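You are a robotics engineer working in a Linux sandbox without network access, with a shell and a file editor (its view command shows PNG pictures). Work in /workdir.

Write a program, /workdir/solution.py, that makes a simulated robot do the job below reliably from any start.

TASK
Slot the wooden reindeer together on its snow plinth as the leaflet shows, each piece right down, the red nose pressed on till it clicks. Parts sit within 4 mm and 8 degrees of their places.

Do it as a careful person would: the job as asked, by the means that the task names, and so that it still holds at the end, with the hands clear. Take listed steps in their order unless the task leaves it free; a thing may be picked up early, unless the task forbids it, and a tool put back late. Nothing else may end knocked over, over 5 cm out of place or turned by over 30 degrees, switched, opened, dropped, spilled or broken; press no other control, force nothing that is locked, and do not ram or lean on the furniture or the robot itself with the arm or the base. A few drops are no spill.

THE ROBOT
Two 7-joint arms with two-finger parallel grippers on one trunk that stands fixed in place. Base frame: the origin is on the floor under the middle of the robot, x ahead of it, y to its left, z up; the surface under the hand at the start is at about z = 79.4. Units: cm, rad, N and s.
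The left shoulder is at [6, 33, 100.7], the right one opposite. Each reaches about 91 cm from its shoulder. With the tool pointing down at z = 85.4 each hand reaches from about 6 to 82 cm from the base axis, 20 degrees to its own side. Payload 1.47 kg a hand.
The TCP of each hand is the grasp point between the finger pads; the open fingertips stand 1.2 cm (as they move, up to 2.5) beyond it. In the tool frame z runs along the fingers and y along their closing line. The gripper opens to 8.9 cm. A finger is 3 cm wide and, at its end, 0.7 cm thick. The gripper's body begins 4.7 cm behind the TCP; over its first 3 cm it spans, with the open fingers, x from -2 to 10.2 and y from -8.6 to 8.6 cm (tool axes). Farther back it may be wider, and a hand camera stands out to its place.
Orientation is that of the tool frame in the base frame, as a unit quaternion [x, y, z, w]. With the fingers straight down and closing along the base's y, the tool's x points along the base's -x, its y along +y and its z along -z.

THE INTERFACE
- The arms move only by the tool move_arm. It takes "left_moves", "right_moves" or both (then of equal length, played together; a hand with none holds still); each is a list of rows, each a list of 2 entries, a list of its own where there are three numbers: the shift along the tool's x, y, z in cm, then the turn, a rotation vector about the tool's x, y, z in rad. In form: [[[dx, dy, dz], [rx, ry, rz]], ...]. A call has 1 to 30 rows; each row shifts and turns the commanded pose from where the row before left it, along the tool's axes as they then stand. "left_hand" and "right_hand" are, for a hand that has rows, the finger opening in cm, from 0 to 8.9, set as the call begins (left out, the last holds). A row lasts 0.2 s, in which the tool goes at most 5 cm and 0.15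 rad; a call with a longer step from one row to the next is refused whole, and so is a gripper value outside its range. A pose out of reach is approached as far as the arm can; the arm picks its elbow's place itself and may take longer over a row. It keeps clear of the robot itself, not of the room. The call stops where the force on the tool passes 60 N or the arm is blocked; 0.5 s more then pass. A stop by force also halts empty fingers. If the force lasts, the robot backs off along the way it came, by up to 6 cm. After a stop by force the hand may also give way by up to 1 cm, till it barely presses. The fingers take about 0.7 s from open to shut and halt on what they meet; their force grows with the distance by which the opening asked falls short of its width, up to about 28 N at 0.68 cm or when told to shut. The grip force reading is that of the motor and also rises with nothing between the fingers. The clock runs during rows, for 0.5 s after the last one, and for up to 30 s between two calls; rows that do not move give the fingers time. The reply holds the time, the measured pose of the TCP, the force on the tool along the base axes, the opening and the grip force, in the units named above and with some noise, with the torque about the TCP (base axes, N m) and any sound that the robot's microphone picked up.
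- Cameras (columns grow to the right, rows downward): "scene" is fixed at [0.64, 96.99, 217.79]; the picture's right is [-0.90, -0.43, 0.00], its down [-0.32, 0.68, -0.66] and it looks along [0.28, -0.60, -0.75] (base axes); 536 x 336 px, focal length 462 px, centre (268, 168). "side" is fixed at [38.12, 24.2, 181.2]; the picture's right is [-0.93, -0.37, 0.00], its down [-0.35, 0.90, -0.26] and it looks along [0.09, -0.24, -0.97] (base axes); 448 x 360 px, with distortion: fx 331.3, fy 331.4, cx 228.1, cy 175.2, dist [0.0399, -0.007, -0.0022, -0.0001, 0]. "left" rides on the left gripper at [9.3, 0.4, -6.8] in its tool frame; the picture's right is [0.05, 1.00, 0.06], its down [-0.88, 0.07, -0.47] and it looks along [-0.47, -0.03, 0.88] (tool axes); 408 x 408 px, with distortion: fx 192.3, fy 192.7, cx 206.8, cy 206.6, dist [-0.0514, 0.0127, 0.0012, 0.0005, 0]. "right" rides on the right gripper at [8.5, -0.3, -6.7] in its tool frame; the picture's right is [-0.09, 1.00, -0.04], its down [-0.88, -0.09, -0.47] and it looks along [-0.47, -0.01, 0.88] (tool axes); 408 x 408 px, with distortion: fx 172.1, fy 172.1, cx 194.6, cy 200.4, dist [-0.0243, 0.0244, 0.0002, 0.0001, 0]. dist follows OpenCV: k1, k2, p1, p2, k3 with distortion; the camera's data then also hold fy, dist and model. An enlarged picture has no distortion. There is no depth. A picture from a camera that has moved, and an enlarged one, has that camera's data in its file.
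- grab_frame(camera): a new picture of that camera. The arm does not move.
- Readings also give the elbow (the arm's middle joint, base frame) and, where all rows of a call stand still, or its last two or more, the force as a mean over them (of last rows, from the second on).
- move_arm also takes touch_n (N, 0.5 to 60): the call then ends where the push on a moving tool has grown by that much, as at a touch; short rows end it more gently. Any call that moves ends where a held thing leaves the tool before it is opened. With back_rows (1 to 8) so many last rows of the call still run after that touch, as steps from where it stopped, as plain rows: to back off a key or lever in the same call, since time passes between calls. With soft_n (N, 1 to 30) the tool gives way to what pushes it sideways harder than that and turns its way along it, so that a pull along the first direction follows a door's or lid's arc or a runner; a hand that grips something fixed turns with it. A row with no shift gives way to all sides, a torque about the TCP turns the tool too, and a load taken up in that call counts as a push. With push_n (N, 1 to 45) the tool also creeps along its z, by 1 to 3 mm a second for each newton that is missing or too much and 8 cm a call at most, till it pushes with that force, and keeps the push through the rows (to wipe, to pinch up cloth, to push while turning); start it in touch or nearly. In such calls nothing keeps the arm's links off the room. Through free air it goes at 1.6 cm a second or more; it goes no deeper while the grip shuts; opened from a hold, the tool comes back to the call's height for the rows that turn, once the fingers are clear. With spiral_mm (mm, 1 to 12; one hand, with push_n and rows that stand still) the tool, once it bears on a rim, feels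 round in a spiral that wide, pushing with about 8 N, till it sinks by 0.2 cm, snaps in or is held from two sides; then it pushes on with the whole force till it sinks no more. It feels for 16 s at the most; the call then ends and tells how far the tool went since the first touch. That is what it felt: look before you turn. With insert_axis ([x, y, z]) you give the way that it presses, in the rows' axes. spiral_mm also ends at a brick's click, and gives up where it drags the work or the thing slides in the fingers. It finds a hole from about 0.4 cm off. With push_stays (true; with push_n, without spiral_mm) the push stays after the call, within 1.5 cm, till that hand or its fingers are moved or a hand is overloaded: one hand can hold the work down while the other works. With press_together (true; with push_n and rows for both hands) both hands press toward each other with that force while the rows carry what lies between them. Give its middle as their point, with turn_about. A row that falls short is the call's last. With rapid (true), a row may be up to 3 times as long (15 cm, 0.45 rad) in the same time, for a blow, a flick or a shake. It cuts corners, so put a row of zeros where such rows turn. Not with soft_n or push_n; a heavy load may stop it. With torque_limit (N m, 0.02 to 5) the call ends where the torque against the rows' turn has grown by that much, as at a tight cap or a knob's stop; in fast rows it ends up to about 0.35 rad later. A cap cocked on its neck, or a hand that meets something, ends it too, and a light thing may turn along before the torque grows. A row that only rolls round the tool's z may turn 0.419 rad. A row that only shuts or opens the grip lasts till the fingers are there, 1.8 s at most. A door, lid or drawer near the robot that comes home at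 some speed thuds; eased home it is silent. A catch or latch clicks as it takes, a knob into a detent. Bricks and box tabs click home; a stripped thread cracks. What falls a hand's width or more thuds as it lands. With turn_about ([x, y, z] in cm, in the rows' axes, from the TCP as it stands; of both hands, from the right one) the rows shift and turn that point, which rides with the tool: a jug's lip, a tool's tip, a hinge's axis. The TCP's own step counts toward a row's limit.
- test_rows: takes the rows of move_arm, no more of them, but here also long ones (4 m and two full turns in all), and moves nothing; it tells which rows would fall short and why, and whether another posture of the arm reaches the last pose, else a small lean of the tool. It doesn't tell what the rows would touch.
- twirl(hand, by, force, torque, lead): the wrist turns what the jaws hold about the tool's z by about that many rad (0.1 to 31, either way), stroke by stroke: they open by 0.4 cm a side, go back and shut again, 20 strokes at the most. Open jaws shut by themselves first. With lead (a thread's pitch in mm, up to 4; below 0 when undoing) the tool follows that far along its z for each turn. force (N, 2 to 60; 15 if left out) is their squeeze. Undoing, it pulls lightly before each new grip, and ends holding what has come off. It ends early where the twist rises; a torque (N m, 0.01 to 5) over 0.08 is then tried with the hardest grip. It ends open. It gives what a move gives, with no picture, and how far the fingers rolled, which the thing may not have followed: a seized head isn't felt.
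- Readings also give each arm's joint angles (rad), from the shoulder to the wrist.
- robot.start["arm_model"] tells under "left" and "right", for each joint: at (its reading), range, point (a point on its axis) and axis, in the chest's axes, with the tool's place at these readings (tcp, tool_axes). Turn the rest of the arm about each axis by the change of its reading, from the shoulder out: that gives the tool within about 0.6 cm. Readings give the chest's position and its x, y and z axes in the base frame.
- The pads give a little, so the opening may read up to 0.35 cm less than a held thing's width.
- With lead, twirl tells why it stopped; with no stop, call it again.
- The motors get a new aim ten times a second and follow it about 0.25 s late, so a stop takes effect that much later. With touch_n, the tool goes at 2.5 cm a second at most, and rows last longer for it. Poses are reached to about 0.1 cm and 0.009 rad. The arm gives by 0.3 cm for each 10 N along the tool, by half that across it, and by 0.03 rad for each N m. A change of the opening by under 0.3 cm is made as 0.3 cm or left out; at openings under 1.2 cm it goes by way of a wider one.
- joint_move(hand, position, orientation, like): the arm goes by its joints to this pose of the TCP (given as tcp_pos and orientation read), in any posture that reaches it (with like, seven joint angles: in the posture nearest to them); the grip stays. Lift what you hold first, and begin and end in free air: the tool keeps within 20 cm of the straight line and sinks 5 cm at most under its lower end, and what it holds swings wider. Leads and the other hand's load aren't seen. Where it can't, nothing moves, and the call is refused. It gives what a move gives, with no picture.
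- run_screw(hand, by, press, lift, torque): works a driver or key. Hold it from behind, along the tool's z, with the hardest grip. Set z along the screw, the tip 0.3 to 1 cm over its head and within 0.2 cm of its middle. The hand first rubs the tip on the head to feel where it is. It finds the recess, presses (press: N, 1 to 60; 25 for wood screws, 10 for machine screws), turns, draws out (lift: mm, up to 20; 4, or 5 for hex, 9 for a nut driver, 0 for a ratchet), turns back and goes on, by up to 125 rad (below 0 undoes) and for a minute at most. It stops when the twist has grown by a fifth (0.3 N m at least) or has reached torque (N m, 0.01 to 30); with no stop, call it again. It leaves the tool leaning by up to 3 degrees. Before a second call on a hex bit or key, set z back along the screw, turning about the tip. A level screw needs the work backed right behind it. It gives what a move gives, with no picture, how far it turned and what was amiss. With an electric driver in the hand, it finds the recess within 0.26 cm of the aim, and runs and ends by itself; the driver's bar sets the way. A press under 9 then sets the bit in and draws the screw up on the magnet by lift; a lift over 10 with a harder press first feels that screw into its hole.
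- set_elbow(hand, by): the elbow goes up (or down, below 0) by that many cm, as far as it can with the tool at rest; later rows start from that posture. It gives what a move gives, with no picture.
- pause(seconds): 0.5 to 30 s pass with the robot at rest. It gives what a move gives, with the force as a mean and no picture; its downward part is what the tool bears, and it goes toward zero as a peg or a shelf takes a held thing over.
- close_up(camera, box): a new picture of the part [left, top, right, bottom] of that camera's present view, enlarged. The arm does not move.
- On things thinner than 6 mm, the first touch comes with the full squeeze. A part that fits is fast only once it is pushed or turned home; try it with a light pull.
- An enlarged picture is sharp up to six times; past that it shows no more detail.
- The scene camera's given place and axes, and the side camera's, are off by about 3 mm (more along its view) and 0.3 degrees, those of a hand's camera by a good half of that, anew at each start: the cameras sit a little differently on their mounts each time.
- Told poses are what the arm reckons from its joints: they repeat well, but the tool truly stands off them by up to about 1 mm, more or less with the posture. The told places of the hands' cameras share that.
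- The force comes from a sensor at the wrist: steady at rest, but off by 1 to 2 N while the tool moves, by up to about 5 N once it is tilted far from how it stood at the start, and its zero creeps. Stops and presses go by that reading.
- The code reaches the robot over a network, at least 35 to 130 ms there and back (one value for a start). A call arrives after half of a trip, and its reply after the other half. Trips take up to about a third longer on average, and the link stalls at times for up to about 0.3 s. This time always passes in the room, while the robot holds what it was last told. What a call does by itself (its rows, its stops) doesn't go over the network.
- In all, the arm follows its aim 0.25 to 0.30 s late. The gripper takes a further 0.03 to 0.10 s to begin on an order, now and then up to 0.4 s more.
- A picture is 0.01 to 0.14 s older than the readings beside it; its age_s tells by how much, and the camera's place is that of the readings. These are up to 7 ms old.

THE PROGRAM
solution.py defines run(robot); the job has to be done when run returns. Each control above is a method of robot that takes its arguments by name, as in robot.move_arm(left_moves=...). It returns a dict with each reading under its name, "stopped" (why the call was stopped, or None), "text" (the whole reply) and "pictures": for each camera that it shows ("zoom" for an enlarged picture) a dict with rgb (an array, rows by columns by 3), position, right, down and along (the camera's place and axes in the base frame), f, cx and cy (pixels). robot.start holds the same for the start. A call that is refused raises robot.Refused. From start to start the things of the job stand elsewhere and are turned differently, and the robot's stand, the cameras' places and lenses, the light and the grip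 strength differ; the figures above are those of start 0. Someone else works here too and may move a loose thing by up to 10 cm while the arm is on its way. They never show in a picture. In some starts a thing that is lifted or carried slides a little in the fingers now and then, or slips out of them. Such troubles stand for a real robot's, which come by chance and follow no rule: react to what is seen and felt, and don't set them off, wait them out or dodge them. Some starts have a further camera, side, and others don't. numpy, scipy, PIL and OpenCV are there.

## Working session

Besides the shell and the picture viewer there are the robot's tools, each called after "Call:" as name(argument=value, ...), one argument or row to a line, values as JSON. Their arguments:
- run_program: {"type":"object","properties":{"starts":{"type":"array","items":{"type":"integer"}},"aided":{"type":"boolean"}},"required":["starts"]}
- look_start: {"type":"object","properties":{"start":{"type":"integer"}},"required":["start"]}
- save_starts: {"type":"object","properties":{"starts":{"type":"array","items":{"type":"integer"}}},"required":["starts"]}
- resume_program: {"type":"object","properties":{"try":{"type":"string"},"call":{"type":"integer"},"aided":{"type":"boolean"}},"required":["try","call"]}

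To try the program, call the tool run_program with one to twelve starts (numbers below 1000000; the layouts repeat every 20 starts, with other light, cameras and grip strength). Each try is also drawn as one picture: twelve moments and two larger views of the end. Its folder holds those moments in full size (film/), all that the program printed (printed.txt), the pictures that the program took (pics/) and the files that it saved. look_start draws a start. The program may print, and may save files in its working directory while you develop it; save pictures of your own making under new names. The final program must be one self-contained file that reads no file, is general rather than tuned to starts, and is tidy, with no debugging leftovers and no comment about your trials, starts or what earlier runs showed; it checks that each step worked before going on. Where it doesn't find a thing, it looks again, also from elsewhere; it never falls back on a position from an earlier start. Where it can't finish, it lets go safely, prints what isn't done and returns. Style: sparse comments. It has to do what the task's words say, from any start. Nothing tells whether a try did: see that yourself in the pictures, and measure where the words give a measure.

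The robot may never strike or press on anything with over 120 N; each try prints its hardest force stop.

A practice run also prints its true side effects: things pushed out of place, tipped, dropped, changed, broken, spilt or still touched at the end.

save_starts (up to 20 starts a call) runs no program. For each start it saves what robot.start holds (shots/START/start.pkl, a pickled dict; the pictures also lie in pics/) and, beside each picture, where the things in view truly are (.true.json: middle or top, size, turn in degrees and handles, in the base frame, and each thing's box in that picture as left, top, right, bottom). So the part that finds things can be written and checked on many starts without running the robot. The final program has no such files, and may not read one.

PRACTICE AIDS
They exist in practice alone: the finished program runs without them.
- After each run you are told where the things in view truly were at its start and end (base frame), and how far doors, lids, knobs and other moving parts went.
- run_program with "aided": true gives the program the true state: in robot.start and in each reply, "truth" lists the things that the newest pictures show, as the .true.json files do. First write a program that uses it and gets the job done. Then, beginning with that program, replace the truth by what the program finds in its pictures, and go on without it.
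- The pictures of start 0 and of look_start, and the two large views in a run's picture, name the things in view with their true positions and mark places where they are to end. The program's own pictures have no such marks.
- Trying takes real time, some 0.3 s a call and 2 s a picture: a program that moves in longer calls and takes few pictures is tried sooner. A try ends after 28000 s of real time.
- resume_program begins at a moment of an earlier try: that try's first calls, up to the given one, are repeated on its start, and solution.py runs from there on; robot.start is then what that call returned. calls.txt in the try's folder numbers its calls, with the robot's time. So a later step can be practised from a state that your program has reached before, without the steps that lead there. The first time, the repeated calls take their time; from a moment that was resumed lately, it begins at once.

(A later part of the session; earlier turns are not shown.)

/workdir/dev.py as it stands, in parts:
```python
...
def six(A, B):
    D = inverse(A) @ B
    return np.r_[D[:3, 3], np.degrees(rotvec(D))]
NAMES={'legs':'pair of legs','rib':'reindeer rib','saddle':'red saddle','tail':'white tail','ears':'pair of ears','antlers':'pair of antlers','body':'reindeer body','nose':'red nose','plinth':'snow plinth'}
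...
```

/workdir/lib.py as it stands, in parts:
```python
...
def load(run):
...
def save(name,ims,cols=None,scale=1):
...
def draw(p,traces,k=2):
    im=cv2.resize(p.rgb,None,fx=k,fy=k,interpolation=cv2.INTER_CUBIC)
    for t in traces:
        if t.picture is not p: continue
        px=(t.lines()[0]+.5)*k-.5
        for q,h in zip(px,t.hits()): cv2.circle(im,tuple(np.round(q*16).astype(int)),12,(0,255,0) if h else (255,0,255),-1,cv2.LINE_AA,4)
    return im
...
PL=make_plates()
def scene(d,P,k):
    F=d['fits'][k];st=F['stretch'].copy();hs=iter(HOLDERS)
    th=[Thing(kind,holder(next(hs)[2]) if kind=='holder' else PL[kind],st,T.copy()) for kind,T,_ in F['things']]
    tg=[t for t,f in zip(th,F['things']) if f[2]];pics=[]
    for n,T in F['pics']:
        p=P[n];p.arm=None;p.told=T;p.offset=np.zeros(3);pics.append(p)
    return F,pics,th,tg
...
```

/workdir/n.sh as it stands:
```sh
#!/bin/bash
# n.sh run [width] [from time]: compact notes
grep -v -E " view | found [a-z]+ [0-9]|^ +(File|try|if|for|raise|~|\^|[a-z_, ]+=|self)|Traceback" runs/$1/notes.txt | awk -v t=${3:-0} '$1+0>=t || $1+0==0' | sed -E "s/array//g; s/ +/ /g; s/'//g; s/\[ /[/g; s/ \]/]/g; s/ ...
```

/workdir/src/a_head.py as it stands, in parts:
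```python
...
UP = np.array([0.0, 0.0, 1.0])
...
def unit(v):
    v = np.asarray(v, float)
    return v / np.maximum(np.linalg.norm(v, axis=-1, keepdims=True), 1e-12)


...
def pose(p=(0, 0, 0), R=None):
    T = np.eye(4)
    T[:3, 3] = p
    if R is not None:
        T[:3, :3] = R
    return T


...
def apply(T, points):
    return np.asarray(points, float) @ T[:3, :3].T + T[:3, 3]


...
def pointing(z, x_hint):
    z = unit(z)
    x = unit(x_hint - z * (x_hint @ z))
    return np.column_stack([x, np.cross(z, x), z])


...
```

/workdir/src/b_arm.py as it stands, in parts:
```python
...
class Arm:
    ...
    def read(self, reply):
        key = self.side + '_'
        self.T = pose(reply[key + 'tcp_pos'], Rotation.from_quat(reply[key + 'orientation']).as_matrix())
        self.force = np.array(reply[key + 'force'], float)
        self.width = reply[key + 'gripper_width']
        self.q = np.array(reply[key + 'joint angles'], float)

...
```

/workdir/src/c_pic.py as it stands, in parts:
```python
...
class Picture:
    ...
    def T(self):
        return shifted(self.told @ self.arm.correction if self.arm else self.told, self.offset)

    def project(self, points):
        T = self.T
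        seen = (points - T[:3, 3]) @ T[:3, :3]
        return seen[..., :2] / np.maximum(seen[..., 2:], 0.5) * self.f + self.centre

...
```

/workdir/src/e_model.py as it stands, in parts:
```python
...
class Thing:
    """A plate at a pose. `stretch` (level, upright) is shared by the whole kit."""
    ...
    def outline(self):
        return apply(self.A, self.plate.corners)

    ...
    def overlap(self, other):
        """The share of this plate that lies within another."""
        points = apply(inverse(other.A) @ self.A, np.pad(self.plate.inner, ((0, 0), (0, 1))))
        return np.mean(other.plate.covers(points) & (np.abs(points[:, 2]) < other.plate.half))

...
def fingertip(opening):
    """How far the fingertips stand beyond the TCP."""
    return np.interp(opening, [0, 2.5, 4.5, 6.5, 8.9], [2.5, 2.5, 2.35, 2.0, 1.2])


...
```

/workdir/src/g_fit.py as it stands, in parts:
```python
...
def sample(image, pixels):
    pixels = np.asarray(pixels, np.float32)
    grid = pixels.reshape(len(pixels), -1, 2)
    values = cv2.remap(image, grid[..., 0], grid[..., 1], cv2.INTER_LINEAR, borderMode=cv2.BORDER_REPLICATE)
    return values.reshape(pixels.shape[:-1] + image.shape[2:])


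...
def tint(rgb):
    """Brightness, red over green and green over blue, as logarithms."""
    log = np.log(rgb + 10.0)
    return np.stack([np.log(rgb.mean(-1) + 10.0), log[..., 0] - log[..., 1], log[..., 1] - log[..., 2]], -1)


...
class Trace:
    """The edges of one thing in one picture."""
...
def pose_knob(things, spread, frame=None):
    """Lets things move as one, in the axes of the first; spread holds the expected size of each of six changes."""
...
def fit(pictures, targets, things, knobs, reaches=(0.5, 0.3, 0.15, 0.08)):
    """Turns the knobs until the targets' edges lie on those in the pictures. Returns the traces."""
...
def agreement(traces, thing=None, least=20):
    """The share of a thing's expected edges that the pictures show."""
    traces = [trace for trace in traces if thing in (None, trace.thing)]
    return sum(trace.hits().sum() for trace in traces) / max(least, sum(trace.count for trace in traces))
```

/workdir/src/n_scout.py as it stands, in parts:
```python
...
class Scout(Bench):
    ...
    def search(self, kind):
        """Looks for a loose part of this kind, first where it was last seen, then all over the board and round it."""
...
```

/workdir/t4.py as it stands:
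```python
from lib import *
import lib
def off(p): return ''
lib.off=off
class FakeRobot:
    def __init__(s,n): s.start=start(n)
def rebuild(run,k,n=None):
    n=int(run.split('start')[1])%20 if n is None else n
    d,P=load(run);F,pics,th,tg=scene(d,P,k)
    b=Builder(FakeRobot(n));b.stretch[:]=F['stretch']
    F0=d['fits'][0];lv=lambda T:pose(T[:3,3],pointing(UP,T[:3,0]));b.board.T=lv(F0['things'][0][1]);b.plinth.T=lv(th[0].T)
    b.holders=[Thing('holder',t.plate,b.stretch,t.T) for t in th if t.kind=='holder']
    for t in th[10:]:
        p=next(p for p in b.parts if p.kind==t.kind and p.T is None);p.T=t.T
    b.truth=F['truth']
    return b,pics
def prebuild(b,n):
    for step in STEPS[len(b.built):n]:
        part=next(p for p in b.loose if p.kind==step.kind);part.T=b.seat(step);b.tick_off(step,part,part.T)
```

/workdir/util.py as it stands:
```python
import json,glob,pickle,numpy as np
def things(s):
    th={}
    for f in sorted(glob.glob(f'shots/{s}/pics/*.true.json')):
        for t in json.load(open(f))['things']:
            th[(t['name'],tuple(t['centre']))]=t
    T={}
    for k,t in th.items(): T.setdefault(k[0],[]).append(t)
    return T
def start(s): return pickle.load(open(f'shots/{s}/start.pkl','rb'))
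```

Call:
run_program(
  starts=[426,430,431],
  aided=true,
)

```text
start 426: the program ran to its end; ended at 2327 s after 1044 calls; force stops 0; side effects: none; picture: runs/060_start426/film.png
truly, at the start (base frame, cm): pair of legs middle [71.6, 18.0, 71.6], turned -17.0 degrees; pair of legs middle [66.9, 10.4, 71.6], turned 175.0 degrees; reindeer rib middle [65.3, 23.7, 68.8], turned 55.0 degrees; reindeer rib middle [59.0, 14.8, 68.8], turned 55.0 degrees; red saddle middle [55.1, 24.2, 69.1], turned 55.0 degrees; white tail middle [30.3, -7.0, 68.7], turned 62.0 degrees; pair of ears middle [26.7, -17.1, 67.7], turned 66.0 degrees; pair of antlers middle [35.2, -17.6, 70.6], turned 55.0 degrees; reindeer body middle [44.4, -24.0, 71.5], turned -124.0 degrees; red nose middle [31.2, -1.4, 66.9], turned 3.0 degrees; reindeer leaflet middle [65.4, -20.4, 77.6], turned -124.0 degrees; snow plinth middle [52.0, -1.5, 66.9], turned -125.0 degrees; reindeer board middle [48.1, 0.1, 66.3], turned -125.0 degrees; beeswax candle middle [44.0, -50.5, 70.2], turned -172.0 degrees
truly, at the end (base frame, cm): pair of legs middle [57.5, 2.5, 72.1], turned 149.0 degrees; pair of legs middle [52.6, -5.6, 72.1], turned 149.0 degrees; reindeer rib middle [56.3, 0.4, 76.9], turned 149.0 degrees; reindeer rib middle [53.8, -3.6, 76.9], turned 149.0 degrees; red saddle middle [55.5, 24.5, 69.1], turned 55.0 degrees; white tail middle [30.6, -6.8, 68.7], turned 62.0 degrees; pair of ears middle [27.1, -16.9, 67.7], turned 65.0 degrees; pair of antlers middle [35.5, -17.4, 70.6], turned 55.0 degrees; reindeer body middle [53.7, -3.9, 79.3], turned -121.0 degrees; red nose middle [48.7, -12.1, 84.3], turned -58.0 degrees; beeswax candle middle [44.0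, -50.5, 70.2], turned -172.0 degrees; brass candle cup middle [37.1, -49.7, 67.7], turned -179.0 degrees; brass candle cup middle [38.2, -56.2, 67.7], turned -128.0 degrees; beeswax candle middle [44.4, -60.2, 70.2], turned -95.0 degrees; beeswax candle middle [49.6, -59.1, 70.2], turned -141.0 degrees; brass candle cup middle [22.9, -57.4, 67.7], turned -105.0 degrees
Trying again: the legs slipped out of the fingers.
Trying again: the body could not be seen in place.
Trying again: the body slipped out of the fingers.
Trying again: the body could not be gripped.
Trying again: the body could not be gripped.
Trying again: the nose slipped out of the fingers.
Trying again: the saddle had been moved.
Trying again: the saddle had been moved.
Trying again: the saddle had been moved.
Trying again: the saddle had been moved.
Trying again: the saddle had been moved.
Trying again: the saddle had been moved.
Trying again: the saddle had been moved.
Not done: saddle, tail, ears, antlers (the saddle had been moved).

start 430: the program ran to its end; ended at 1201 s after 574 calls; force stops 0; side effects: deer rib on the floor; picture: runs/060_start430/film.png
truly, at the start (base frame, cm): pair of legs middle [55.7, 19.8, 79.4], turned 31.0 degrees; pair of legs middle [55.5, 11.0, 79.4], turned 3.0 degrees; reindeer rib middle [46.6, 20.4, 76.7], turned 90.0 degrees; reindeer rib middle [44.4, 9.9, 76.7], turned 98.0 degrees; red saddle middle [37.6, 14.7, 76.9], turned 90.0 degrees; white tail middle [36.7, -25.0, 76.6], turned 90.0 degrees; pair of ears middle [38.3, -38.1, 75.6], turned 83.0 degrees; pair of antlers middle [43.4, -32.3, 78.4], turned 93.0 degrees; reindeer body middle [55.6, -32.9, 79.4], turned -90.0 degrees; red nose middle [37.5, -19.0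, 74.8], turned -90.0 degrees; reindeer board middle [46.2, -9.9, 74.2], turned -90.0 degrees; snow plinth middle [50.4, -8.9, 74.8], turned -90.0 degrees; reindeer leaflet middle [77.5, -9.7, 86.1], turned -94.0 degrees
truly, at the end (base frame, cm): pair of legs middle [51.1, -1.8, 80.0], turned -5.0 degrees; pair of legs middle [50.3, -11.6, 80.0], turned -5.0 degrees; reindeer rib middle [21.2, 15.1, 0.7], turned 34.0 degrees; reindeer rib middle [50.4, -9.2, 84.8], turned 175.0 degrees; red saddle middle [37.8, 14.9, 76.9], turned 90.0 degrees; white tail middle [36.8, -24.9, 76.6], turned 90.0 degrees; pair of ears middle [38.4, -37.9, 75.6], turned 83.0 degrees; pair of antlers middle [43.4, -32.2, 78.4], turned 93.0 degrees; reindeer body middle [50.4, -9.5, 87.1], turned -95.0 degrees; red nose middle [49.6, -19.4, 92.1], turned -42.0 degrees; reindeer board middle [46.3, -9.8, 74.2], turned -90.0 degrees; snow plinth middle [50.7, -6.7, 74.8], turned -95.0 degrees; brass candle cup middle [56.7, -65.3, 75.6], turned -136.0 degrees
Trying again: the body could not be seen in place.
Trying again: the body could not be gripped.
Trying again: the body could not be gripped.
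Trying again: the body could not be gripped.
Trying again: the rib slipped out of the fingers.
Not done: hind rib, saddle, tail, ears, antlers (the rib could not be found).

start 431: the program ran to its end; ended at 1314 s after 719 calls; force stops 0; side effects: deer tail on the floor; picture: runs/060_start431/film.png
truly, at the start (base frame, cm): pair of legs middle [49.7, 26.4, 80.4], turned 163.0 degrees; pair of legs middle [51.9, 13.3, 80.4], turned -138.0 degrees; reindeer rib middle [41.9, 23.4, 77.7], turned 97.0 degrees; reindeer rib middle [45.1, 11.5, 77.7], turned 105.0 degrees; red saddle middle [32.4, 18.0, 78.0], turned 103.0 degrees; white tail middle [38.0, -20.1, 77.6], turned 97.0 degrees; pair of ears middle [40.6, -30.3, 76.7], turned 105.0 degrees; pair of antlers middle [45.9, -27.6, 79.4], turned 97.0 degrees; reindeer body middle [54.5, -24.0, 80.3], turned -86.0 degrees; red nose middle [34.8, -15.4, 75.9], turned 178.0 degrees; snow plinth middle [48.9, -3.5, 75.9], turned -83.0 degrees; reindeer board middle [45.0, -4.9, 75.3], turned -83.0 degrees; reindeer leaflet middle [77.2, -2.5, 86.7], turned -95.0 degrees
truly, at the end (base frame, cm): pair of legs middle [48.2, 1.5, 80.9], turned -173.0 degrees; pair of legs middle [49.3, -7.7, 80.9], turned -173.0 degrees; reindeer rib middle [48.5, -0.8, 85.5], turned 7.0 degrees; reindeer rib middle [49.1, -5.4, 85.5], turned -173.0 degrees; red saddle middle [48.7, -3.1, 85.8], turned 7.0 degrees; white tail middle [41.4, -17.6, -0.2], turned 142.0 degrees; pair of ears middle [40.6, -30.3, 76.7], turned 105.0 degrees; pair of antlers middle [45.9, -27.6, 79.4], turned 97.0 degrees; reindeer body middle [49.1, -5.7, 87.8], turned -83.0 degrees; red nose middle [50.3, -15.0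, 92.6], turned -10.0 degrees; brass candle cup middle [64.2, -53.5, 76.6], turned -34.0 degrees; reindeer board middle [45.0, -4.9, 75.3], turned -83.0 degrees; snow plinth middle [48.8, -3.1, 75.9], turned -83.0 degrees
Trying again: the nose slipped out of the fingers.
Trying again: the saddle did not sit right.
Trying again: the saddle slipped out of the fingers.
Trying again: the tail slipped out of the fingers.
Not done: tail, ears, antlers (the tail could not be found).
```

```bash
cd /workdir; ./n.sh 060_start426 170 | grep -E "DROP|LOST|PLINTH|FOUND|found|unjam|pick|grip|passing|take |saddle|  ! |refind" | awk '$1>290' | head -70
```

```text
 293.1 grip .58 .55 [-.4 1. -.1] [-.07 .07 .01]
 300.1 DROP body
 302.3 LOST body slipped out of the fingers [4.54 .59 20.91]
 414.0 LOST body could not be seen in place [2.59 -.04 13.16]
 469.1 confirm saddle #53 .0 [] [. 0 . 0 . .]
 469.1 FOUND body .79 [9.26 5.15 1.13] y [-.1 -.01 .99] z [-.18 -.98 -.03] true [.08 .12 -.06] 91
 469.1 passing 3.36 3
 469.1 pick body right edges 2.52 tip [6.09 .1 5.04] [-.87 0 .5] [.22 -.9 .38] z [-.46 .03 -.89]
 509.5 grip 5.29 5.28 [.7 1.4 .6] [-.04 -.01 -.45]
 518.2 take left tip [-.67 0 1.65] [. 0 -1.] [-5.13 -12.39 16.14] [-.05 .83 -.56]
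 531.4 grip .58 .55 [-2.1 2.8 3.9] [-.01 .01 -.04]
 540.7 DROP body
 542.9 LOST body slipped out of the fingers [-2.1 -8.19 21.64]
 571.4 confirm saddle #70 .87 [116 93 43] [. -.04 -.03 -.06 .03 .17]
 571.4 FOUND body .89 [3.35 -7.6 1.12] y [-.07 .05 -1.] z [.41 .91 .02] true [.02 .07 .12] 90
 571.4 passing 3.36 4
 571.4 pick body right edges 2.09 tip [5.01 .02 5.94] [-.98 0 .17] [.08 .9 .43] z [.23 -.38 -.9]
 612.5 PLINTH MOVED 176 right move_arm [2.1 .3 .]
 612.5 grip .0 6.07 [-.9 .8 7.1] [.31 .19 .02]
 614.6 PLINTH MOVED 177 right move_arm [.6 -.1 .]
 616.2 LOST body could not be gripped [3.37 -7.48 1.13]
 616.2 TROUBLE the body could not be gripped
 677.3 refind .85 [-1.16 1.94 0 . 0 4.32] #82
 705.4 confirm saddle #88 .0 [] [. 0 . 0 . .]
 705.4 FOUND body .88 [-.88 -5.4 .26] y [. .02 -1.] z [.45 .89 .02] true [.15 .07 .06] 90
 705.4 passing 5.16 2
 705.4 pick body right edges 2.89 tip [6.3 -.05 6.89] [. 0 1.] [-.68 .73 .] z [.61 .31 -.73]
 750.1 grip 3.6 7.76 [-4. .2 10.1] [-.28 .34 .54]
 753.6 LOST body could not be gripped [-.61 -5.47 .29]
 753.6 TROUBLE the body could not be gripped
 792.4 confirm saddle #101 .26 [60 34] [.13 .17 -.01 -.14 .13 1.33]
 792.4 FOUND body .96 [-2.92 -5.75 .25] y [. .01 -1.] z [.62 .78 .01] true [.04 .05 .06] 90
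 792.4 confirm saddle #107 .84 [119] [.01 0 .01 -.11 .08 .05]
 792.4 FOUND saddle .8 [15.39 4.86 1.52] y [. .72 .7] z [1. .01 -.01] true [-8.28 -41.44 -1.37] 0
 792.4 passing 5.42 5
 792.4 pick body left edges 2.1 tip [2.69 .45 2.32] [.17 0 -.98] [. 1. .] z [. 0 -1.]
 859.8 grip 5.15 5.09 [-.2 .2 -.3] [-.02 .06 -.09]
 876.6 take right tip [-.31 0 1.22] [.25 0 -.97] [-.77 -12.07 16.6] [-.07 -.71 -.7]
 894.1 grip .58 .55 [1. .1 2.4] [.02 .04 .03]
 934.1 FOUND nose .99 [11.45 -16.99 .65] y [. 1. .] z [. 0 1.] true [.09 .02 -.04] 0
 944.7 pick nose right ball .0 tip [. 0 .19] [. 1. .] [. 0 -1.] z [. 0 -1.]
 956.3 grip 1.8 1.83 [-.7 .5 .8] [-.05 -.02 -.01]
 960.1 DROP nose
 962.4 LOST nose slipped out of the fingers [11.73 -16.88 12.4]
1017.9 confirm saddle #129 .66 [94] [-.16 -.26 -.03 .39 -.34 .12]
1017.9 FOUND nose 1.0 [11.58 -17.03 .72] y [. 1. .] z [. 0 1.] true [-.01 -.06 .02] 0
1025.1 FOUND nose 1.0 [11.55 -17.02 .66] y [. 1. .] z [. 0 1.] true [.01 -.05 -.03] 0
1025.1 pick nose right ball .0 tip [. 0 .19] [. -1. .] [. 0 -1.] z [. 0 -1.]
1037.6 grip 1.8 1.83 [-.7 .6 .3] [. .01 .06]
1072.5 FOUND nose 1.0 [-3.66 -11.47 .74] y [. 1. .] z [. 0 1.] true [.08 .04 .04] 0
1102.0 FOUND nose 1.0 [-5.63 -11.48 .86] y [. 1. .] z [. 0 1.] true [0  -.05 .06] 120
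1125.0 FOUND nose 1.0 [-3.81 -11.89 .77] y [. 1. .] z [. 0 1.] true [.02 0  .08] 0
1130.3 pick nose left ball .0 tip [. 0 .19] [. -1. .] [. 0 -1.] z [. 0 -1.]
1137.8 grip 1.8 1.83 [.1 -.1 -.2] [.04 -.06 .04]
1231.6 confirm saddle #151 .81 [164 88 105] [.17 .29 .04 -.1 .1 .3]
1256.3 pick rib left faces 1.42 tip [-1.96 0 2.3] [. 1. .] [.25 0 -.97] z [-.14 -.2 -.97]
1269.3 grip .58 .55 [-.3 1.1 .5] [-.03 -.05 .06]
1319.5 pick rib left faces .7 tip [-2. 0 1.78] [. -1. .] [. 0 -1.] z [0 0 -1.]
1327.4 grip .58 .55 [-.9 1. -.2] [.05 -.05 .12]
1350.4 passing 3.26 2
1350.4 pick saddle right edges 1.7 tip [.36 .01 2.94] [0 0 -1.] [.43 -.9 -.] z [-.27 .2 -.94]
1386.6 confirm saddle #173 .29 [177] [.02 .03 .05 -.03 .03 -.01]
1386.6 LOST saddle had been moved [15.41 4.87 1.53]
1386.6 TROUBLE the saddle had been moved
1413.0 search saddle [4.87 28.87 -6.67 14.] #183 cpu 485 s 323 MB
1450.5 search saddle [4 37 -20 8] #187 cpu 498 s 323 MB
1484.0 confirm saddle #191 .84 [119] [.04 -.01 -.22 .01 -.05 -.03]
1484.0 FOUND saddle .83 [15.41 4.9 1.48] y [0 .7 .71] z [1. -.01 .01] true [-8.26 -41.48 -1.42] 0
1484.0 search saddle [-14 14 -22 8] #192 cpu 500 s 323 MB
1484.0 passing 3.24 2
```

```bash
cd /workdir && ./n.sh 060_start430 150 | grep -E "DROP|LOST|PLINTH|FOUND|unjam|pick body|grip|passing|take | ! |refind" | awk '$1>290 && $1<600' | head -32; echo; ./n.sh 060_start431 150 | grep -E "DROP|LOST|PLINTH|unjam|SEATED (body|saddle)|thud"
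```

```text
 355.9 FOUND body .79 [-1.19 -10.27 .66] y [.03 .04 -1.] z [.63 .78 .06] true [.08 .06 .12] 87
 355.9 FOUND nose .98 [12.16 -12.48 .82] y [0 1. .] z [. 0 1.] true [.01 .11 .08] 0
 355.9 passing 2.84 2
 355.9 pick body right edges 2.43 tip [4.54 .42 5.92] [-.98 0 .17] [.08 .9 .43] z [.33 -.36 -.87]
 383.8 ! right move_arm [.6 .2 .5] row 10 right hand: touch
 386.0 grip 5.12 7.58 [-2.3 0 10.5] [-.01 .12 .25]
 389.4 LOST body could not be gripped [-1.22 -10.28 .62]
 389.4 TROUBLE the body could not be gripped
 424.3 FOUND body .9 [-2.33 -9.47 .5] y [.03 .02 -1.] z [.6 .8 .03] true [.09 .1  .06] 89
 424.3 passing 3.93 1
 424.3 pick body right edges 2.43 tip [4.54 .42 5.92] [.98 0 -.17] [.08 .9 .43] z [.3 -.32 -.9]
 451.6 ! right move_arm [.8 .2 .4] row 10 right hand: touch
 454.6 grip 5.12 7.58 [-1.1 -.2 11.7] [. .18 .51]
 458.2 LOST body could not be gripped [-2.29 -9.54 .28]
 458.2 TROUBLE the body could not be gripped
 498.9 FOUND body .91 [-3.45 -8.74 .27] y [.01 .01 -1.] z [.57 .82 .02] true [.01 .02 .03] 90
 498.9 passing 5.34 2
 498.9 pick body right edges 2.43 tip [4.54 .42 5.92] [-.98 0 .17] [.08 .9 .43] z [.31 -.31 -.9]
 535.7 ! right move_arm [.5 .4 .2] row 10 right hand: touch
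 537.8 grip 5.12 7.58 [-3.1 -2.4 15.1] [.06 .07 .52]
 541.2 LOST body could not be gripped [-3.44 -8.74 .28]
 541.2 TROUBLE the body could not be gripped
 577.3 FOUND body .95 [-4.45 -7.93 .35] y [.01 .01 -1.] z [.58 .81 .01] true [.02 .03 .11] 90
 577.3 passing 6.47 1
 577.3 pick body right edges 2.48 tip [-.66 -.21 2.29] [. 0 1.] [.43 .9 -.] z [-.24 -.36 -.9]

 188.7 DROP body
 213.6 SEATED body .05 .03 .71
 250.8 DROP nose
 253.1 LOST nose slipped out of the fingers [10.12 -15.5 12.7]
 286.8 SEATED body .06 .03 1.15
 645.4 DROP saddle
 647.7 LOST saddle slipped out of the fingers [.03 .09 15.3]
 653.8 SEATED saddle .24 1.32 30.87
 680.0 SEATED saddle .4 1.41 40.99
 695.4 SEATED saddle .35 1.34 35.79
 709.2 SEATED body .07 .04 1.02
 783.2 ! right move_arm [-.1 .1 .4] heard: thud | row 12 right hand: the held thing left the tool; the commanded pose is now the measured one
 783.2 LOST saddle slipped out of the fingers [-2.83 -12.45 21.53]
 803.8 SEATED body .07 .05 .93
 963.0 SEATED saddle .03 -.02 1.49
1004.4 DROP tail
1005.5 ! right move_arm [-.2 -.1 -.3] heard: thud thud
1006.7 ! right move_arm [-.3 -.1 -.3] heard: thud
1006.7 LOST tail slipped out of the fingers [2.54 -5.47 19.89]
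1019.6 SEATED body .02 .03 1.06
```

```bash
cd /workdir && export OMP_NUM_THREADS=1 OPENBLAS_NUM_THREADS=1 && cat src/g_fit.py | sed -n 1,177p | grep -v "^$" | head -150
```

```text
# ---------------------------------------------------------------- fitting shapes to pictures
def sample(image, pixels):
    pixels = np.asarray(pixels, np.float32)
    grid = pixels.reshape(len(pixels), -1, 2)
    values = cv2.remap(image, grid[..., 0], grid[..., 1], cv2.INTER_LINEAR, borderMode=cv2.BORDER_REPLICATE)
    return values.reshape(pixels.shape[:-1] + image.shape[2:])
def ramp(value, zero, one):
    return np.clip((value - zero) / (one - zero), 0, 1)
def tint(rgb):
    """Brightness, red over green and green over blue, as logarithms."""
    log = np.log(rgb + 10.0)
    return np.stack([np.log(rgb.mean(-1) + 10.0), log[..., 0] - log[..., 1], log[..., 1] - log[..., 2]], -1)
def in_sight(picture, points, things):
    eye = picture.T[:3, 3]
    seen = picture.inside(picture.project(points), 3)
    for thing in things:
        seen[seen] = ~thing.hides(eye, points[seen])
    for T, opening in picture.hands:
        seen[seen] = ~hand_hides(T, opening, eye, points[seen])
    return seen
class Trace:
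    """The edges of one thing in one picture."""
    def __init__(self, picture, thing, things):
        self.picture, self.thing = picture, thing
        plate, A = thing.plate, thing.A
        eye = apply(inverse(A), picture.T[:3, 3])
        self.pixel = max((thing.middle - picture.T[:3, 3]) @ picture.T[:3, 2], 5.0) / picture.f
        points, tangents, outward, face, clear = plate.edges(eye)
        seen = in_sight(picture, apply(A, points + 0.06 * clear), things)
        across = points * [1, 1, -1]
        self.points, self.tangents, self.outward = points, tangents, outward
        pixels, normals = self.lines()
        band = ((picture.project(apply(A, across)) - pixels) * normals).sum(1)
        # contrast: 1 where the dark cut lies inside, -1 where it lies outside, 0 where only the face shows
        contrast = np.where(face > 0, np.where(band > 1.0, -1, 0), 1) * plate.dark_cut
        seen &= (face > 0) | (np.abs(band) > 2.5) | (tangents[:, 2] > 0.5)
        # edges that run toward the eye are thinned out in step with their foreshortening
        seen &= np.arange(len(seen)) * 0.618 % 1 < np.linalg.norm(np.cross(tangents, unit(eye - points)), axis=1)
        self.points, self.tangents, self.outward = points[seen], tangents[seen], outward[seen]
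        self.contrast, self.count = contrast[seen], int(seen.sum())
        self.weight, self.found, self.normals = np.zeros(self.count), pixels[seen], normals[seen]
        inner = plate.face_points(eye)
        self.inner = inner[in_sight(picture, apply(A, inner), things)]
    def lines(self):
        A, project = self.thing.A, self.picture.project
        pixels = project(apply(A, self.points))
        normals = unit(project(apply(A, self.points + 0.01 * self.tangents)) - pixels)[:, ::-1] * [1, -1]
        away = project(apply(A, self.points + 0.01 * self.outward)) - pixels
        return pixels, normals * np.where((normals * away).sum(1) < 0, -1, 1)[:, None]
    def search(self, reach):
        """Looks for each edge point within `reach` cm of where it is expected."""
        pixels, self.normals = self.lines()
        grain = max(1.0, 0.035 / self.pixel)
        reach = max(reach / self.pixel, 2.5 * grain)
        offsets = grain * np.arange(-np.ceil(reach / grain) - 3, np.ceil(reach / grain) + 3.1, 0.5)
        image = self.picture.smooth
        profile = sample(image, pixels[:, None] + offsets[:, None] * self.normals[:, None])
        slope = 2 * gaussian_filter1d(profile, 1.2, axis=1, order=1)
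        contrast = self.contrast[:, None]
        colourful = np.sqrt(slope.mean(2) ** 2 + 6 * slope.var(2))
        slope = np.where(contrast == 0, colourful, contrast * slope.mean(2))
        inside, outside = np.roll(profile, 4, 1), np.roll(profile, -4, 1)
        step = contrast * np.log((outside.max(2) + 6) / (inside.max(2) + 6))
        likely = np.where(contrast == 0, 1.0, ramp(step, -0.1, 0.5))
        if self.thing.kind == 'nose':
            likely = ramp(tint(inside)[..., 1] - tint(outside)[..., 1], 0.04, 0.3)
        elif len(self.inner) >= 4:
            colour = np.median(tint(sample(image, self.picture.project(apply(self.thing.A, self.inner)))), axis=0)
            spread = np.r_[0.8, 0.12 + 0.35 * np.abs(colour[1:])]
            like = np.exp(-0.5 * (((tint(inside) - colour) / spread) ** 2).sum(2))
            likely = likely * np.where(contrast <= 0, like, 1.0)
        peak = (slope > np.roll(slope, 1, 1)) & (slope >= np.roll(slope, -1, 1)) & (np.abs(offsets) <= reach)
        merit = peak * likely * np.sqrt(ramp(slope / (profile.mean(2) + 25), 0.02, 0.16))
        k = np.clip((merit * np.exp(-0.7 * (offsets / reach) ** 2)).argmax(1), 1, len(offsets) - 2)
        n = np.arange(self.count)
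        a, b, c = slope[n, k - 1], slope[n, k], slope[n, k + 1]
        offset = offsets[k] + 0.25 * grain * np.clip((c - a) / np.maximum(2 * b - a - c, 1e-6), -1, 1)
        self.found, self.weight = pixels + offset[:, None] * self.normals, merit[n, k]
    def misses(self):
        pixels = self.picture.project(apply(self.thing.A, self.points))
        return ((pixels - self.found) * self.normals).sum(1) * self.pixel
    def hits(self):
        return (np.abs(self.misses()) < max(0.06, 1.1 * self.pixel) * self.thing.plate.slack) & (self.weight > 0.2)
def pose_knob(things, spread, frame=None):
    """Lets things move as one, in the axes of the first; spread holds the expected size of each of six changes."""
    base = things[0].T.copy() if frame is None else frame
    offsets = [inverse(base) @ thing.T for thing in things]
    def put(x):
        moved = base @ pose(x[:3], rot(x[3:]))
        for thing, offset in zip(things, offsets):
            thing.T = moved @ offset
    return put, np.array(spread, float)
def nudges(count, scope):
    """Small changes of pose, spread evenly within the scope, the least ones first."""
    index = np.arange(count)[:, None]
    shares = (2 * (index * np.sqrt([2, 7, 3, 11, 5, 13]) % 1) - 1) * np.minimum(5 * index / count, 1)
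    return np.array([pose(share[:3] * scope[:3], rot(share[3:] * np.abs(share[3:]) * scope[3:])) for share in shares])
def stretch_knob(stretch, spread):
    base = stretch.copy()
    def put(x):
        stretch[:] = base + x
    return put, np.array(spread, float)
def mount_knob(arm):
    def put(x):
        arm.correction = pose(x[:3], rot(x[3:]))
    return put, np.array([0.2, 0.2, 0.25, 0.003, 0.003, 0.003])
def place_knob(picture, spread=0.06):
    """The arm's own error at the moment of one picture."""
    def put(x):
        picture.offset = x
    return put, np.full(3, spread)
def fit(pictures, targets, things, knobs, reaches=(0.5, 0.3, 0.15, 0.08)):
    """Turns the knobs until the targets' edges lie on those in the pictures. Returns the traces."""
    spread = np.concatenate([s for _, s in knobs])
    cuts = np.cumsum([len(s) for _, s in knobs])[:-1]
    x, traces = np.zeros(len(spread)), []
    def misses(values):
        for (put, _), part in zip(knobs, np.split(values * spread, cuts)):
            put(part)
        return np.concatenate([trace.misses() for trace in traces])
    for reach in reaches:
        traces = [Trace(picture, target, things) for picture in pictures for target in targets]
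        traces = [trace for trace in traces if trace.count >= 5]
        if not traces:
            break
        for trace in traces:
            trace.search(reach)
        trust = np.concatenate([t.weight * min(1, 50 / t.count) / (0.03 ** 2 + t.pixel ** 2) for t in traces])
        width = np.concatenate([np.full(t.count, max(reach / 4, 0.8 * t.pixel)) for t in traces])
        base = misses(x)
        J = np.column_stack([(misses(x + step) - base) / 0.01 if s else 0 * base
                             for step, s in zip(0.01 * np.eye(len(x)), spread)])
        change = np.zeros(len(x))
        for ease in (3, 2, 1.4, 1, 1, 1):
            w = trust / (1 + ((base + J @ change) / (ease * width)) ** 2) ** 1.5
            change = -np.linalg.solve(J.T @ (J * w[:, None]) + np.eye(len(x)), J.T @ (w * base) + x)
        x = x + change
        misses(x)
    return traces
def agreement(traces, thing=None, least=20):
    """The share of a thing's expected edges that the pictures show."""
    traces = [trace for trace in traces if thing in (None, trace.thing)]
    return sum(trace.hits().sum() for trace in traces) / max(least, sum(trace.count for trace in traces))
```

```bash
cd /workdir && export OMP_NUM_THREADS=1 OPENBLAS_NUM_THREADS=1 && cat > t20.py <<'E'
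from lib import *
import re
# every edge pick in the logs, drawn on its outline: green held, red missed
seen={}
for f in sorted(glob.glob('runs/0[3-6]*/notes.txt')):
    L=open(f).read().split('\n')
    for i,l in enumerate(L):
        m=re.match(r'\s*[\d.]+ pick (\w+) \w+ edges ([\d.]+) tip \[(.*?)\] \[(.*?)\] \[(.*?)\]',l)
        if not m: continue
        g=next((x for x in L[i+1:i+14] if ' grip ' in x or ' pick ' in x),'')
        if ' grip ' not in g: continue
        w,w0=map(float,g.split()[2:4]);v=[np.array(m[k].split(),float) for k in(3,4,5)]
        seen.setdefault(m[1],[]).append((v,w,w0,f[5:17]))
ims=[]
for kind,rows in seen.items():
    pl=PL[kind];S=28;o=pl.low[:2]-1.2;size=((pl.high[:2]+1.2-o)*S).astype(int)
    im=np.full((size[1],size[0],3),255,np.uint8);px=lambda p:tuple(np.round((np.array(p)-o)*S).astype(int))
    cv2.fillPoly(im,[np.round((v-o)*S).astype(np.int32) for v in pl.loops],(210,190,160))
    for (tip,y,z),w,w0,f in rows:
        ok=abs(w-w0)<.55;lean=np.sqrt(max(0,1-z[1]**2));c=tip[::2]
        if lean>.1: c=c-unit(z[::2])*1.2*abs(z[1])-z[::2]*(2.5-fingertip(w0)+.35)
        cv2.line(im,px(c-y[::2]*w0/2),px(c+y[::2]*w0/2),(0,150,0) if ok else (255,0,0),1 if lean>.1 else 2)
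        if not ok: print(kind,f,w,w0,round(lean,2))
    print(kind,len(rows),sum(abs(r[1]-r[2])<.55 for r in rows))
    ims.append(im[::-1].copy())
save('v/a.png',ims,4)
E
python3 t20.py
```

```text
legs 14 14
rib 21 21
tail 3 3
saddle 5 5
ears 1 1
antlers 2 2
body 060_start426 0.0 6.07 0.44
body 060_start426 3.6 7.76 0.68
body 060_start430 5.12 7.58 0.44
body 060_start430 5.12 7.58 0.44
body 060_start430 5.12 7.58 0.44
body 13 8
```

View /workdir/v/a.png

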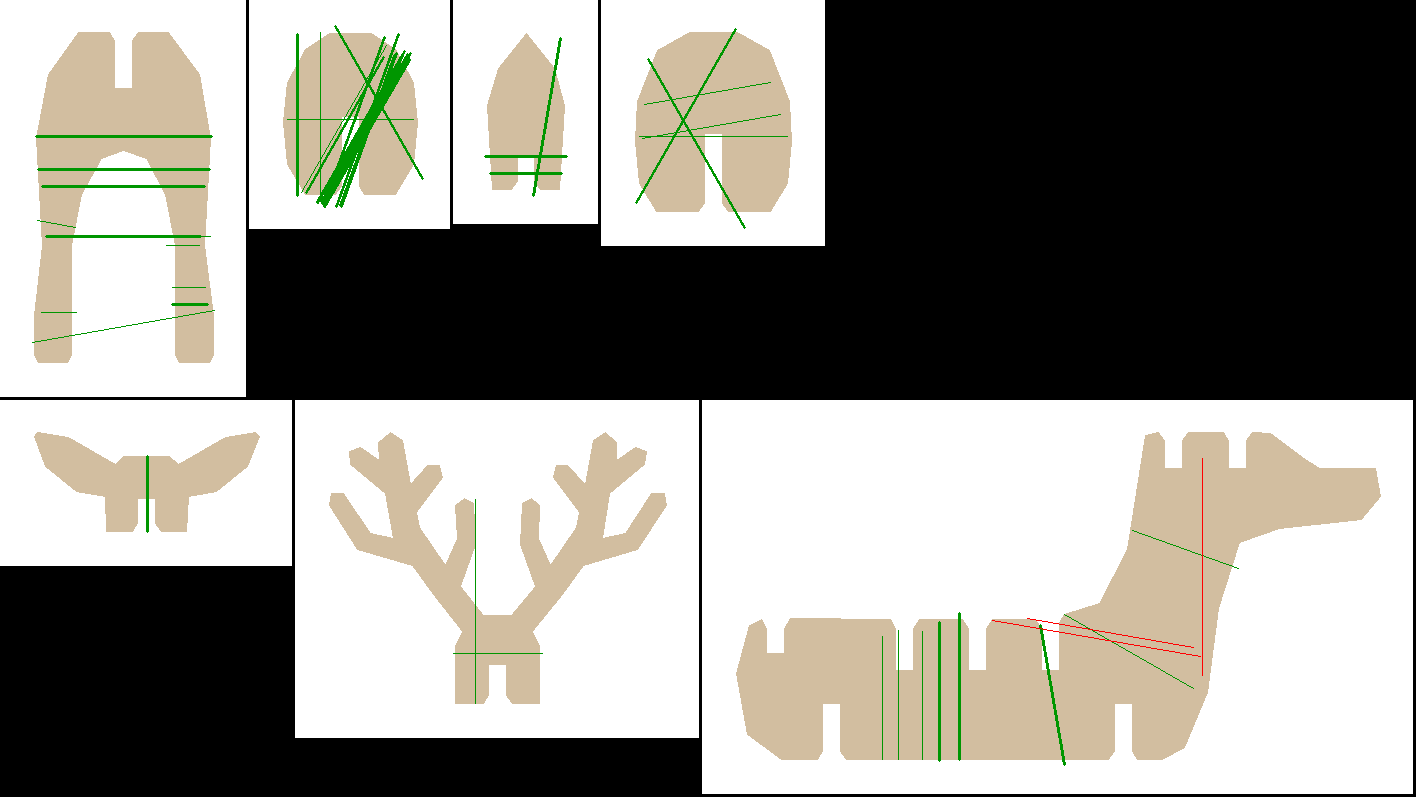

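```bash
cd /workdir && export OMP_NUM_THREADS=1 OPENBLAS_NUM_THREADS=1 && grep -n -A9 "def overlap" src/e_model.py; grep -n "search" runs/060_start426/notes.txt | sed -n 1,9p | cut -c1-100; python3 - <<'E'
from lib import *
d,P=load('060_start426')
for k in (108,192):
    F,pics,th,tg=scene(d,P,k);s=[t for t in th if t.kind=='saddle'][0]
    lv=lambda T:pose(T[:3,3],pointing(UP,T[:3,0]));board=Thing('board',PL['board'],F['stretch'],lv(d['fits'][0]['things'][0][1]))
    print([(t.kind,round(s.overlap(t),2)) for t in th+[board] if t is not s and t.kind!='nose' and s.overlap(t)>0], s.outline()[:,2].min()-board.T[2,3])
ims=[]
for p in pics:
    t=Trace(p,s,th)
    if t.count: t.search(.1);print(t.count,agreement([t]),abs(unit(p.T[:3,3]-s.middle)@s.T[:3,1]))
    hs=[h for h in(Trace(p,x,th) for x in th if x.kind=='holder') if h.count]
    for h in hs:h.search(.1)
    ims.append(draw(p,[t]*bool(t.count)+hs,1.3))
save('v/a.png',ims)
E
```

```text
198:    def overlap(self, other):
199-        """The share of this plate that lies within another."""
200-        points = apply(inverse(other.A) @ self.A, np.pad(self.plate.inner, ((0, 0), (0, 1))))
201-        return np.mean(other.plate.covers(points) & (np.abs(points[:, 2]) < other.plate.half))
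202-
203-    def hides(self, eye, points):
204-        back = inverse(self.A)
205-        return self.plate.hides(apply(back, eye), apply(back, points))
206-
207-
73: 199.2 search legs [-24.59  -0.59 -10.5   13.5 ] #27 cpu 42 s, 323 MB
140: 469.1 search body [ -9.16  14.84 -12.04  11.96] #60 cpu 171 s, 323 MB
177: 571.4 search body [-14.3    9.7  -20.96   3.04] #76 cpu 196 s, 323 MB
215: 705.4 search body [ -8.31  15.69 -20.19   3.81] #94 cpu 271 s, 323 MB
246: 792.4 search body [-12.67  11.33 -17.99   6.01] #108 cpu 338 s, 323 MB
310:1017.9 search nose [-15.89   8.11 -24.5   -0.5 ] #134 cpu 374 s, 323 MB
386:1231.6 search rib [-14  14 -22   8] #156 cpu 382 s, 323 MB
442:1413.0 search saddle [ 4.87 28.87 -6.67 14.  ] #183 cpu 485 s, 323 MB
449:1450.5 search saddle [  4  37 -20   8] #187 cpu 498 s, 323 MB
[('holder', np.float64(0.21)), ('board', np.float64(0.02))] -0.49237608206784955
[('holder', np.float64(0.21)), ('board', np.float64(0.04))] -0.519957879831523
165 0.6484848484848484 0.35470352296198204
100 1.0 0.004978676099719028
114 0.9385964912280702 0.004127197453962752
```

View /workdir/v/a.png

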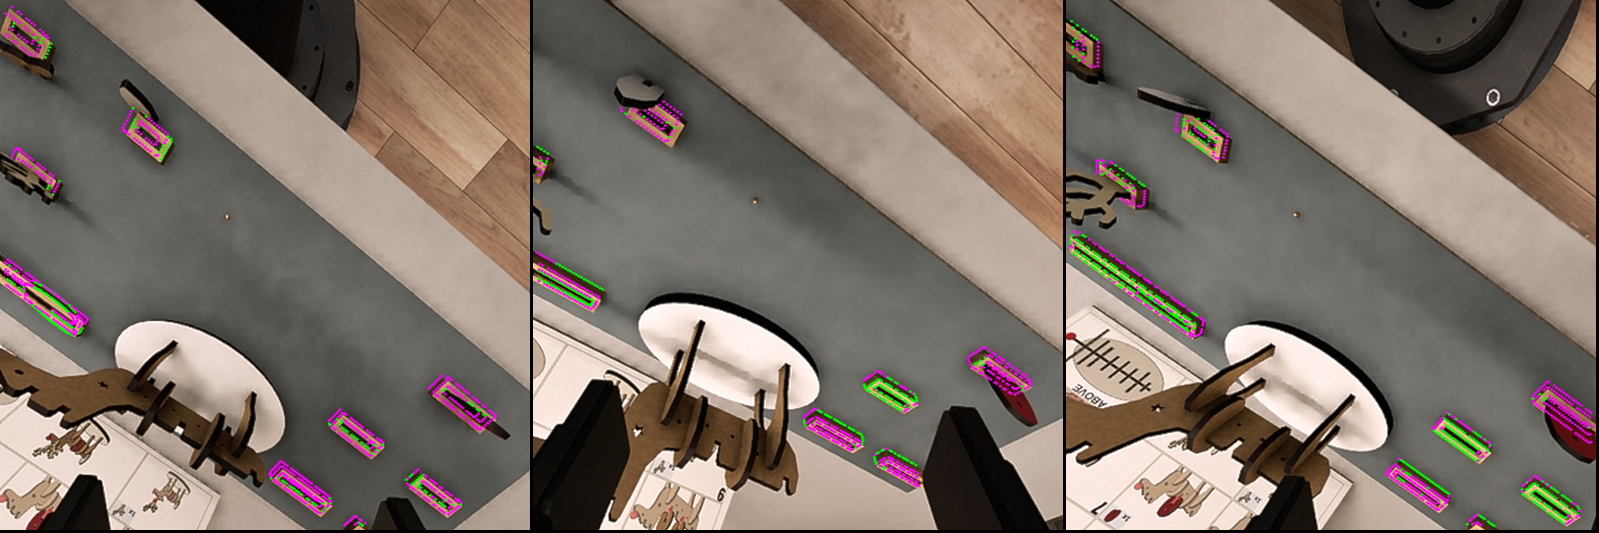

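```bash
cd /workdir && export OMP_NUM_THREADS=1 OPENBLAS_NUM_THREADS=1 && grep -n -A8 "^def holder" src/e_model.py; cat > t21.py <<'E'
from t4 import *
S=[];H=[]
for run in [r[5:] for g in('058*','059*','060*') for r in sorted(glob.glob('runs/'+g))]:
    d,P=load(run);done=set();hs=[]
    for k,F in enumerate(d['fits']):
        if F['tag']!='search': continue
        F,pics,th,tg=scene(d,P,k)
        lv=lambda T:pose(T[:3,3],pointing(UP,T[:3,0]));board=Thing('board',PL['board'],F['stretch'],lv(d['fits'][0]['things'][0][1]))
        holders=[t for t in th if t.kind=='holder'];ev=None
        for s in tg:
            key=(s.kind,*np.round(s.middle/2));c=[np.linalg.norm(s.middle-t['centre']) for t in F['truth'] if t['name']==NAMES[s.kind]]
            if key in done or s.kind=='nose' or not c: continue
            tr=[t for t in(Trace(p,s,th) for p in pics) if t.count>20]
            if len(tr)<2: continue
            done.add(key)
            inner=[sample(t.picture.smooth,t.picture.project(apply(s.A,t.inner))) for t in tr if len(t.inner)>3 and abs(unit(t.picture.T[:3,3]-s.middle)@s.T[:3,1])>0.2]
            _,r,y=np.median(tint(np.vstack(inner)),0) if inner else (0,np.nan,0)
            S.append((s.kind,min(c)<0.7,sum(s.overlap(t) for t in th+[board] if t is not s and t.kind!='nose'),r-abs(y),run,k))
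        if len(hs)<5 or run=='060_start426' and len(hs)<10:
            T0=holders[0].T;B0=board.T
            a=agreement(fit(pics,holders,th,[pose_knob([board,*holders],[.01,.01,0,0,0,.0001])],(0.1,)))
            b=agreement(fit(pics,holders,th,[pose_knob([board,*holders],[.5,.5,0,0,0,.01])],(0.8,0.5,0.3,0.15)))
            hs.append('%.2f>%.2f %.2f,%.2f'%(a,b,*six(B0,board.T)[:2]))
    print(run,' | '.join(hs))
T=[s for s in S if s[1]];print(len(T),sorted([(round(float(s[2]),2),s[0]) for s in T])[-6:])
print('saddle',np.sort([s[3] for s in T if s[0]=='saddle'])[:5],'others',np.sort([s[3] for s in T if s[0]!='saddle' and s[3]==s[3]])[-5:]);print([s for s in S if not s[1]])
E
timeout 570 python3 t21.py
```

```text
148:def holder(length):
149-    loops = [rectangle(0, 0, length, HOLDER_WIDE), rectangle(0, 0, length - 1.3, 0.8)[::-1]]
150-    plate = Plate(loops, HOLDER_HIGH, True, 0.3)
151-    plate.dark_cut = 0
152-    return plate
153-
154-
155-def make_plates():
156-    plates = {name: Plate([mirrored(half)]) for name, half in HALF_OUTLINES.items()}
058_start400 0.75>0.77 0.11,0.01 | 0.70>0.76 0.03,0.05 | 0.74>0.76 0.12,0.07 | 0.77>0.81 0.13,-0.03 | 0.75>0.78 0.19,-0.02
058_start402 0.69>0.65 0.00,-0.03 | 0.58>0.63 0.05,0.06 | 0.60>0.55 0.01,0.04
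058_start404 0.65>0.64 -0.08,-0.02 | 0.74>0.73 -0.05,-0.05 | 0.69>0.70 0.05,0.01
058_start407 0.81>0.83 0.14,0.01 | 0.76>0.75 0.15,-0.00 | 0.78>0.80 0.16,0.04 | 0.72>0.80 -0.11,0.04
058_start408 0.63>0.66 -0.00,0.03 | 0.73>0.78 0.18,0.10 | 0.70>0.75 0.16,0.03 | 0.77>0.84 0.02,0.07
058_start412 0.62>0.64 0.02,0.03 | 0.67>0.66 0.02,0.00 | 0.70>0.73 0.14,0.03 | 0.57>0.59 0.05,0.15 | 0.63>0.65 -0.03,-0.06
058_start415 0.62>0.62 -0.06,-0.02 | 0.61>0.61 0.05,0.05 | 0.73>0.76 0.05,0.03 | 0.78>0.79 0.02,0.09 | 0.67>0.72 0.05,0.13
058_start418 0.77>0.86 0.09,0.07 | 0.71>0.77 0.04,0.02 | 0.78>0.79 0.14,0.01 | 0.85>0.84 -0.03,0.07 | 0.89>0.90 0.00,0.11
059_start418 0.82>0.83 -0.00,0.02 | 0.27>0.48 0.02,-0.22 | 0.23>0.49 -0.16,0.10 | 0.69>0.70 0.13,0.06
059_start421 0.69>0.70 0.03,-0.00 | 0.65>0.68 0.02,0.01 | 0.57>0.66 0.03,0.04 | 0.73>0.77 -0.06,0.04 | 0.76>0.74 -0.01,0.01
059_start423 0.54>0.79 -0.14,0.07 | 0.68>0.77 0.09,0.13 | 0.73>0.77 0.18,0.07 | 0.81>0.82 0.21,0.06
059_start426 0.68>0.75 0.15,0.05 | 0.68>0.73 -0.15,-0.06 | 0.75>0.76 0.05,-0.02 | 0.75>0.76 0.01,-0.01 | 0.73>0.77 0.03,-0.01
059_start430 0.71>0.64 -0.07,0.07 | 0.74>0.72 0.08,0.04 | 0.63>0.60 -0.13,0.06 | 0.68>0.76 0.14,0.05 | 0.74>0.75 -0.07,0.07
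059_start431 0.75>0.76 -0.11,-0.02 | 0.65>0.76 0.18,-0.00 | 0.70>0.76 0.13,0.02 | 0.68>0.77 0.16,0.01 | 0.69>0.76 0.14,0.01
059_start433 0.72>0.71 0.09,0.02 | 0.68>0.73 0.07,0.04 | 0.72>0.70 0.08,0.08 | 0.64>0.80 0.13,0.09 | 0.73>0.73 0.02,-0.01
059_start436 0.68>0.66 0.03,0.01 | 0.67>0.67 0.11,0.06 | 0.59>0.78 -0.06,0.14 | 0.59>0.61 0.08,0.12
060_start426 0.87>0.88 0.12,0.07 | 0.70>0.73 -0.15,-0.02 | 0.74>0.78 0.18,-0.03 | 0.54>0.69 -0.40,0.18 | 0.46>0.74 -0.24,0.17 | 0.45>0.72 -0.36,0.14 | 0.46>0.72 -0.32,0.22 | 0.64>0.74 -0.43,0.23 | 0.58>0.69 -0.52,0.13 | 0.56>0.70 -0.35,0.19
060_start430 0.69>0.67 -0.09,0.07 | 0.69>0.65 0.03,0.06 | 0.68>0.70 0.11,0.06 | 0.27>0.64 0.08,0.21 | 0.18>0.72 0.03,0.23
060_start431 0.75>0.77 0.12,-0.00 | 0.80>0.82 0.06,-0.01 | 0.75>0.78 0.12,-0.00 | 0.71>0.78 0.16,0.00 | 0.79>0.81 0.04,-0.02
154 [(0.0, 'tail'), (0.0, 'tail'), (0.0, 'tail'), (0.0, 'tail'), (0.0, 'tail'), (0.08, 'antlers')]
saddle [0.634 0.655 0.66  0.672 0.749] others [0.021 0.024 0.031 0.039 0.048]
[('saddle', np.False_, np.float64(0.2282608695652174), np.float32(-0.08230686), '060_start426', 108), ('saddle', np.False_, np.float64(0.2536231884057971), np.float32(-0.092012644), '060_start426', 272)]
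```

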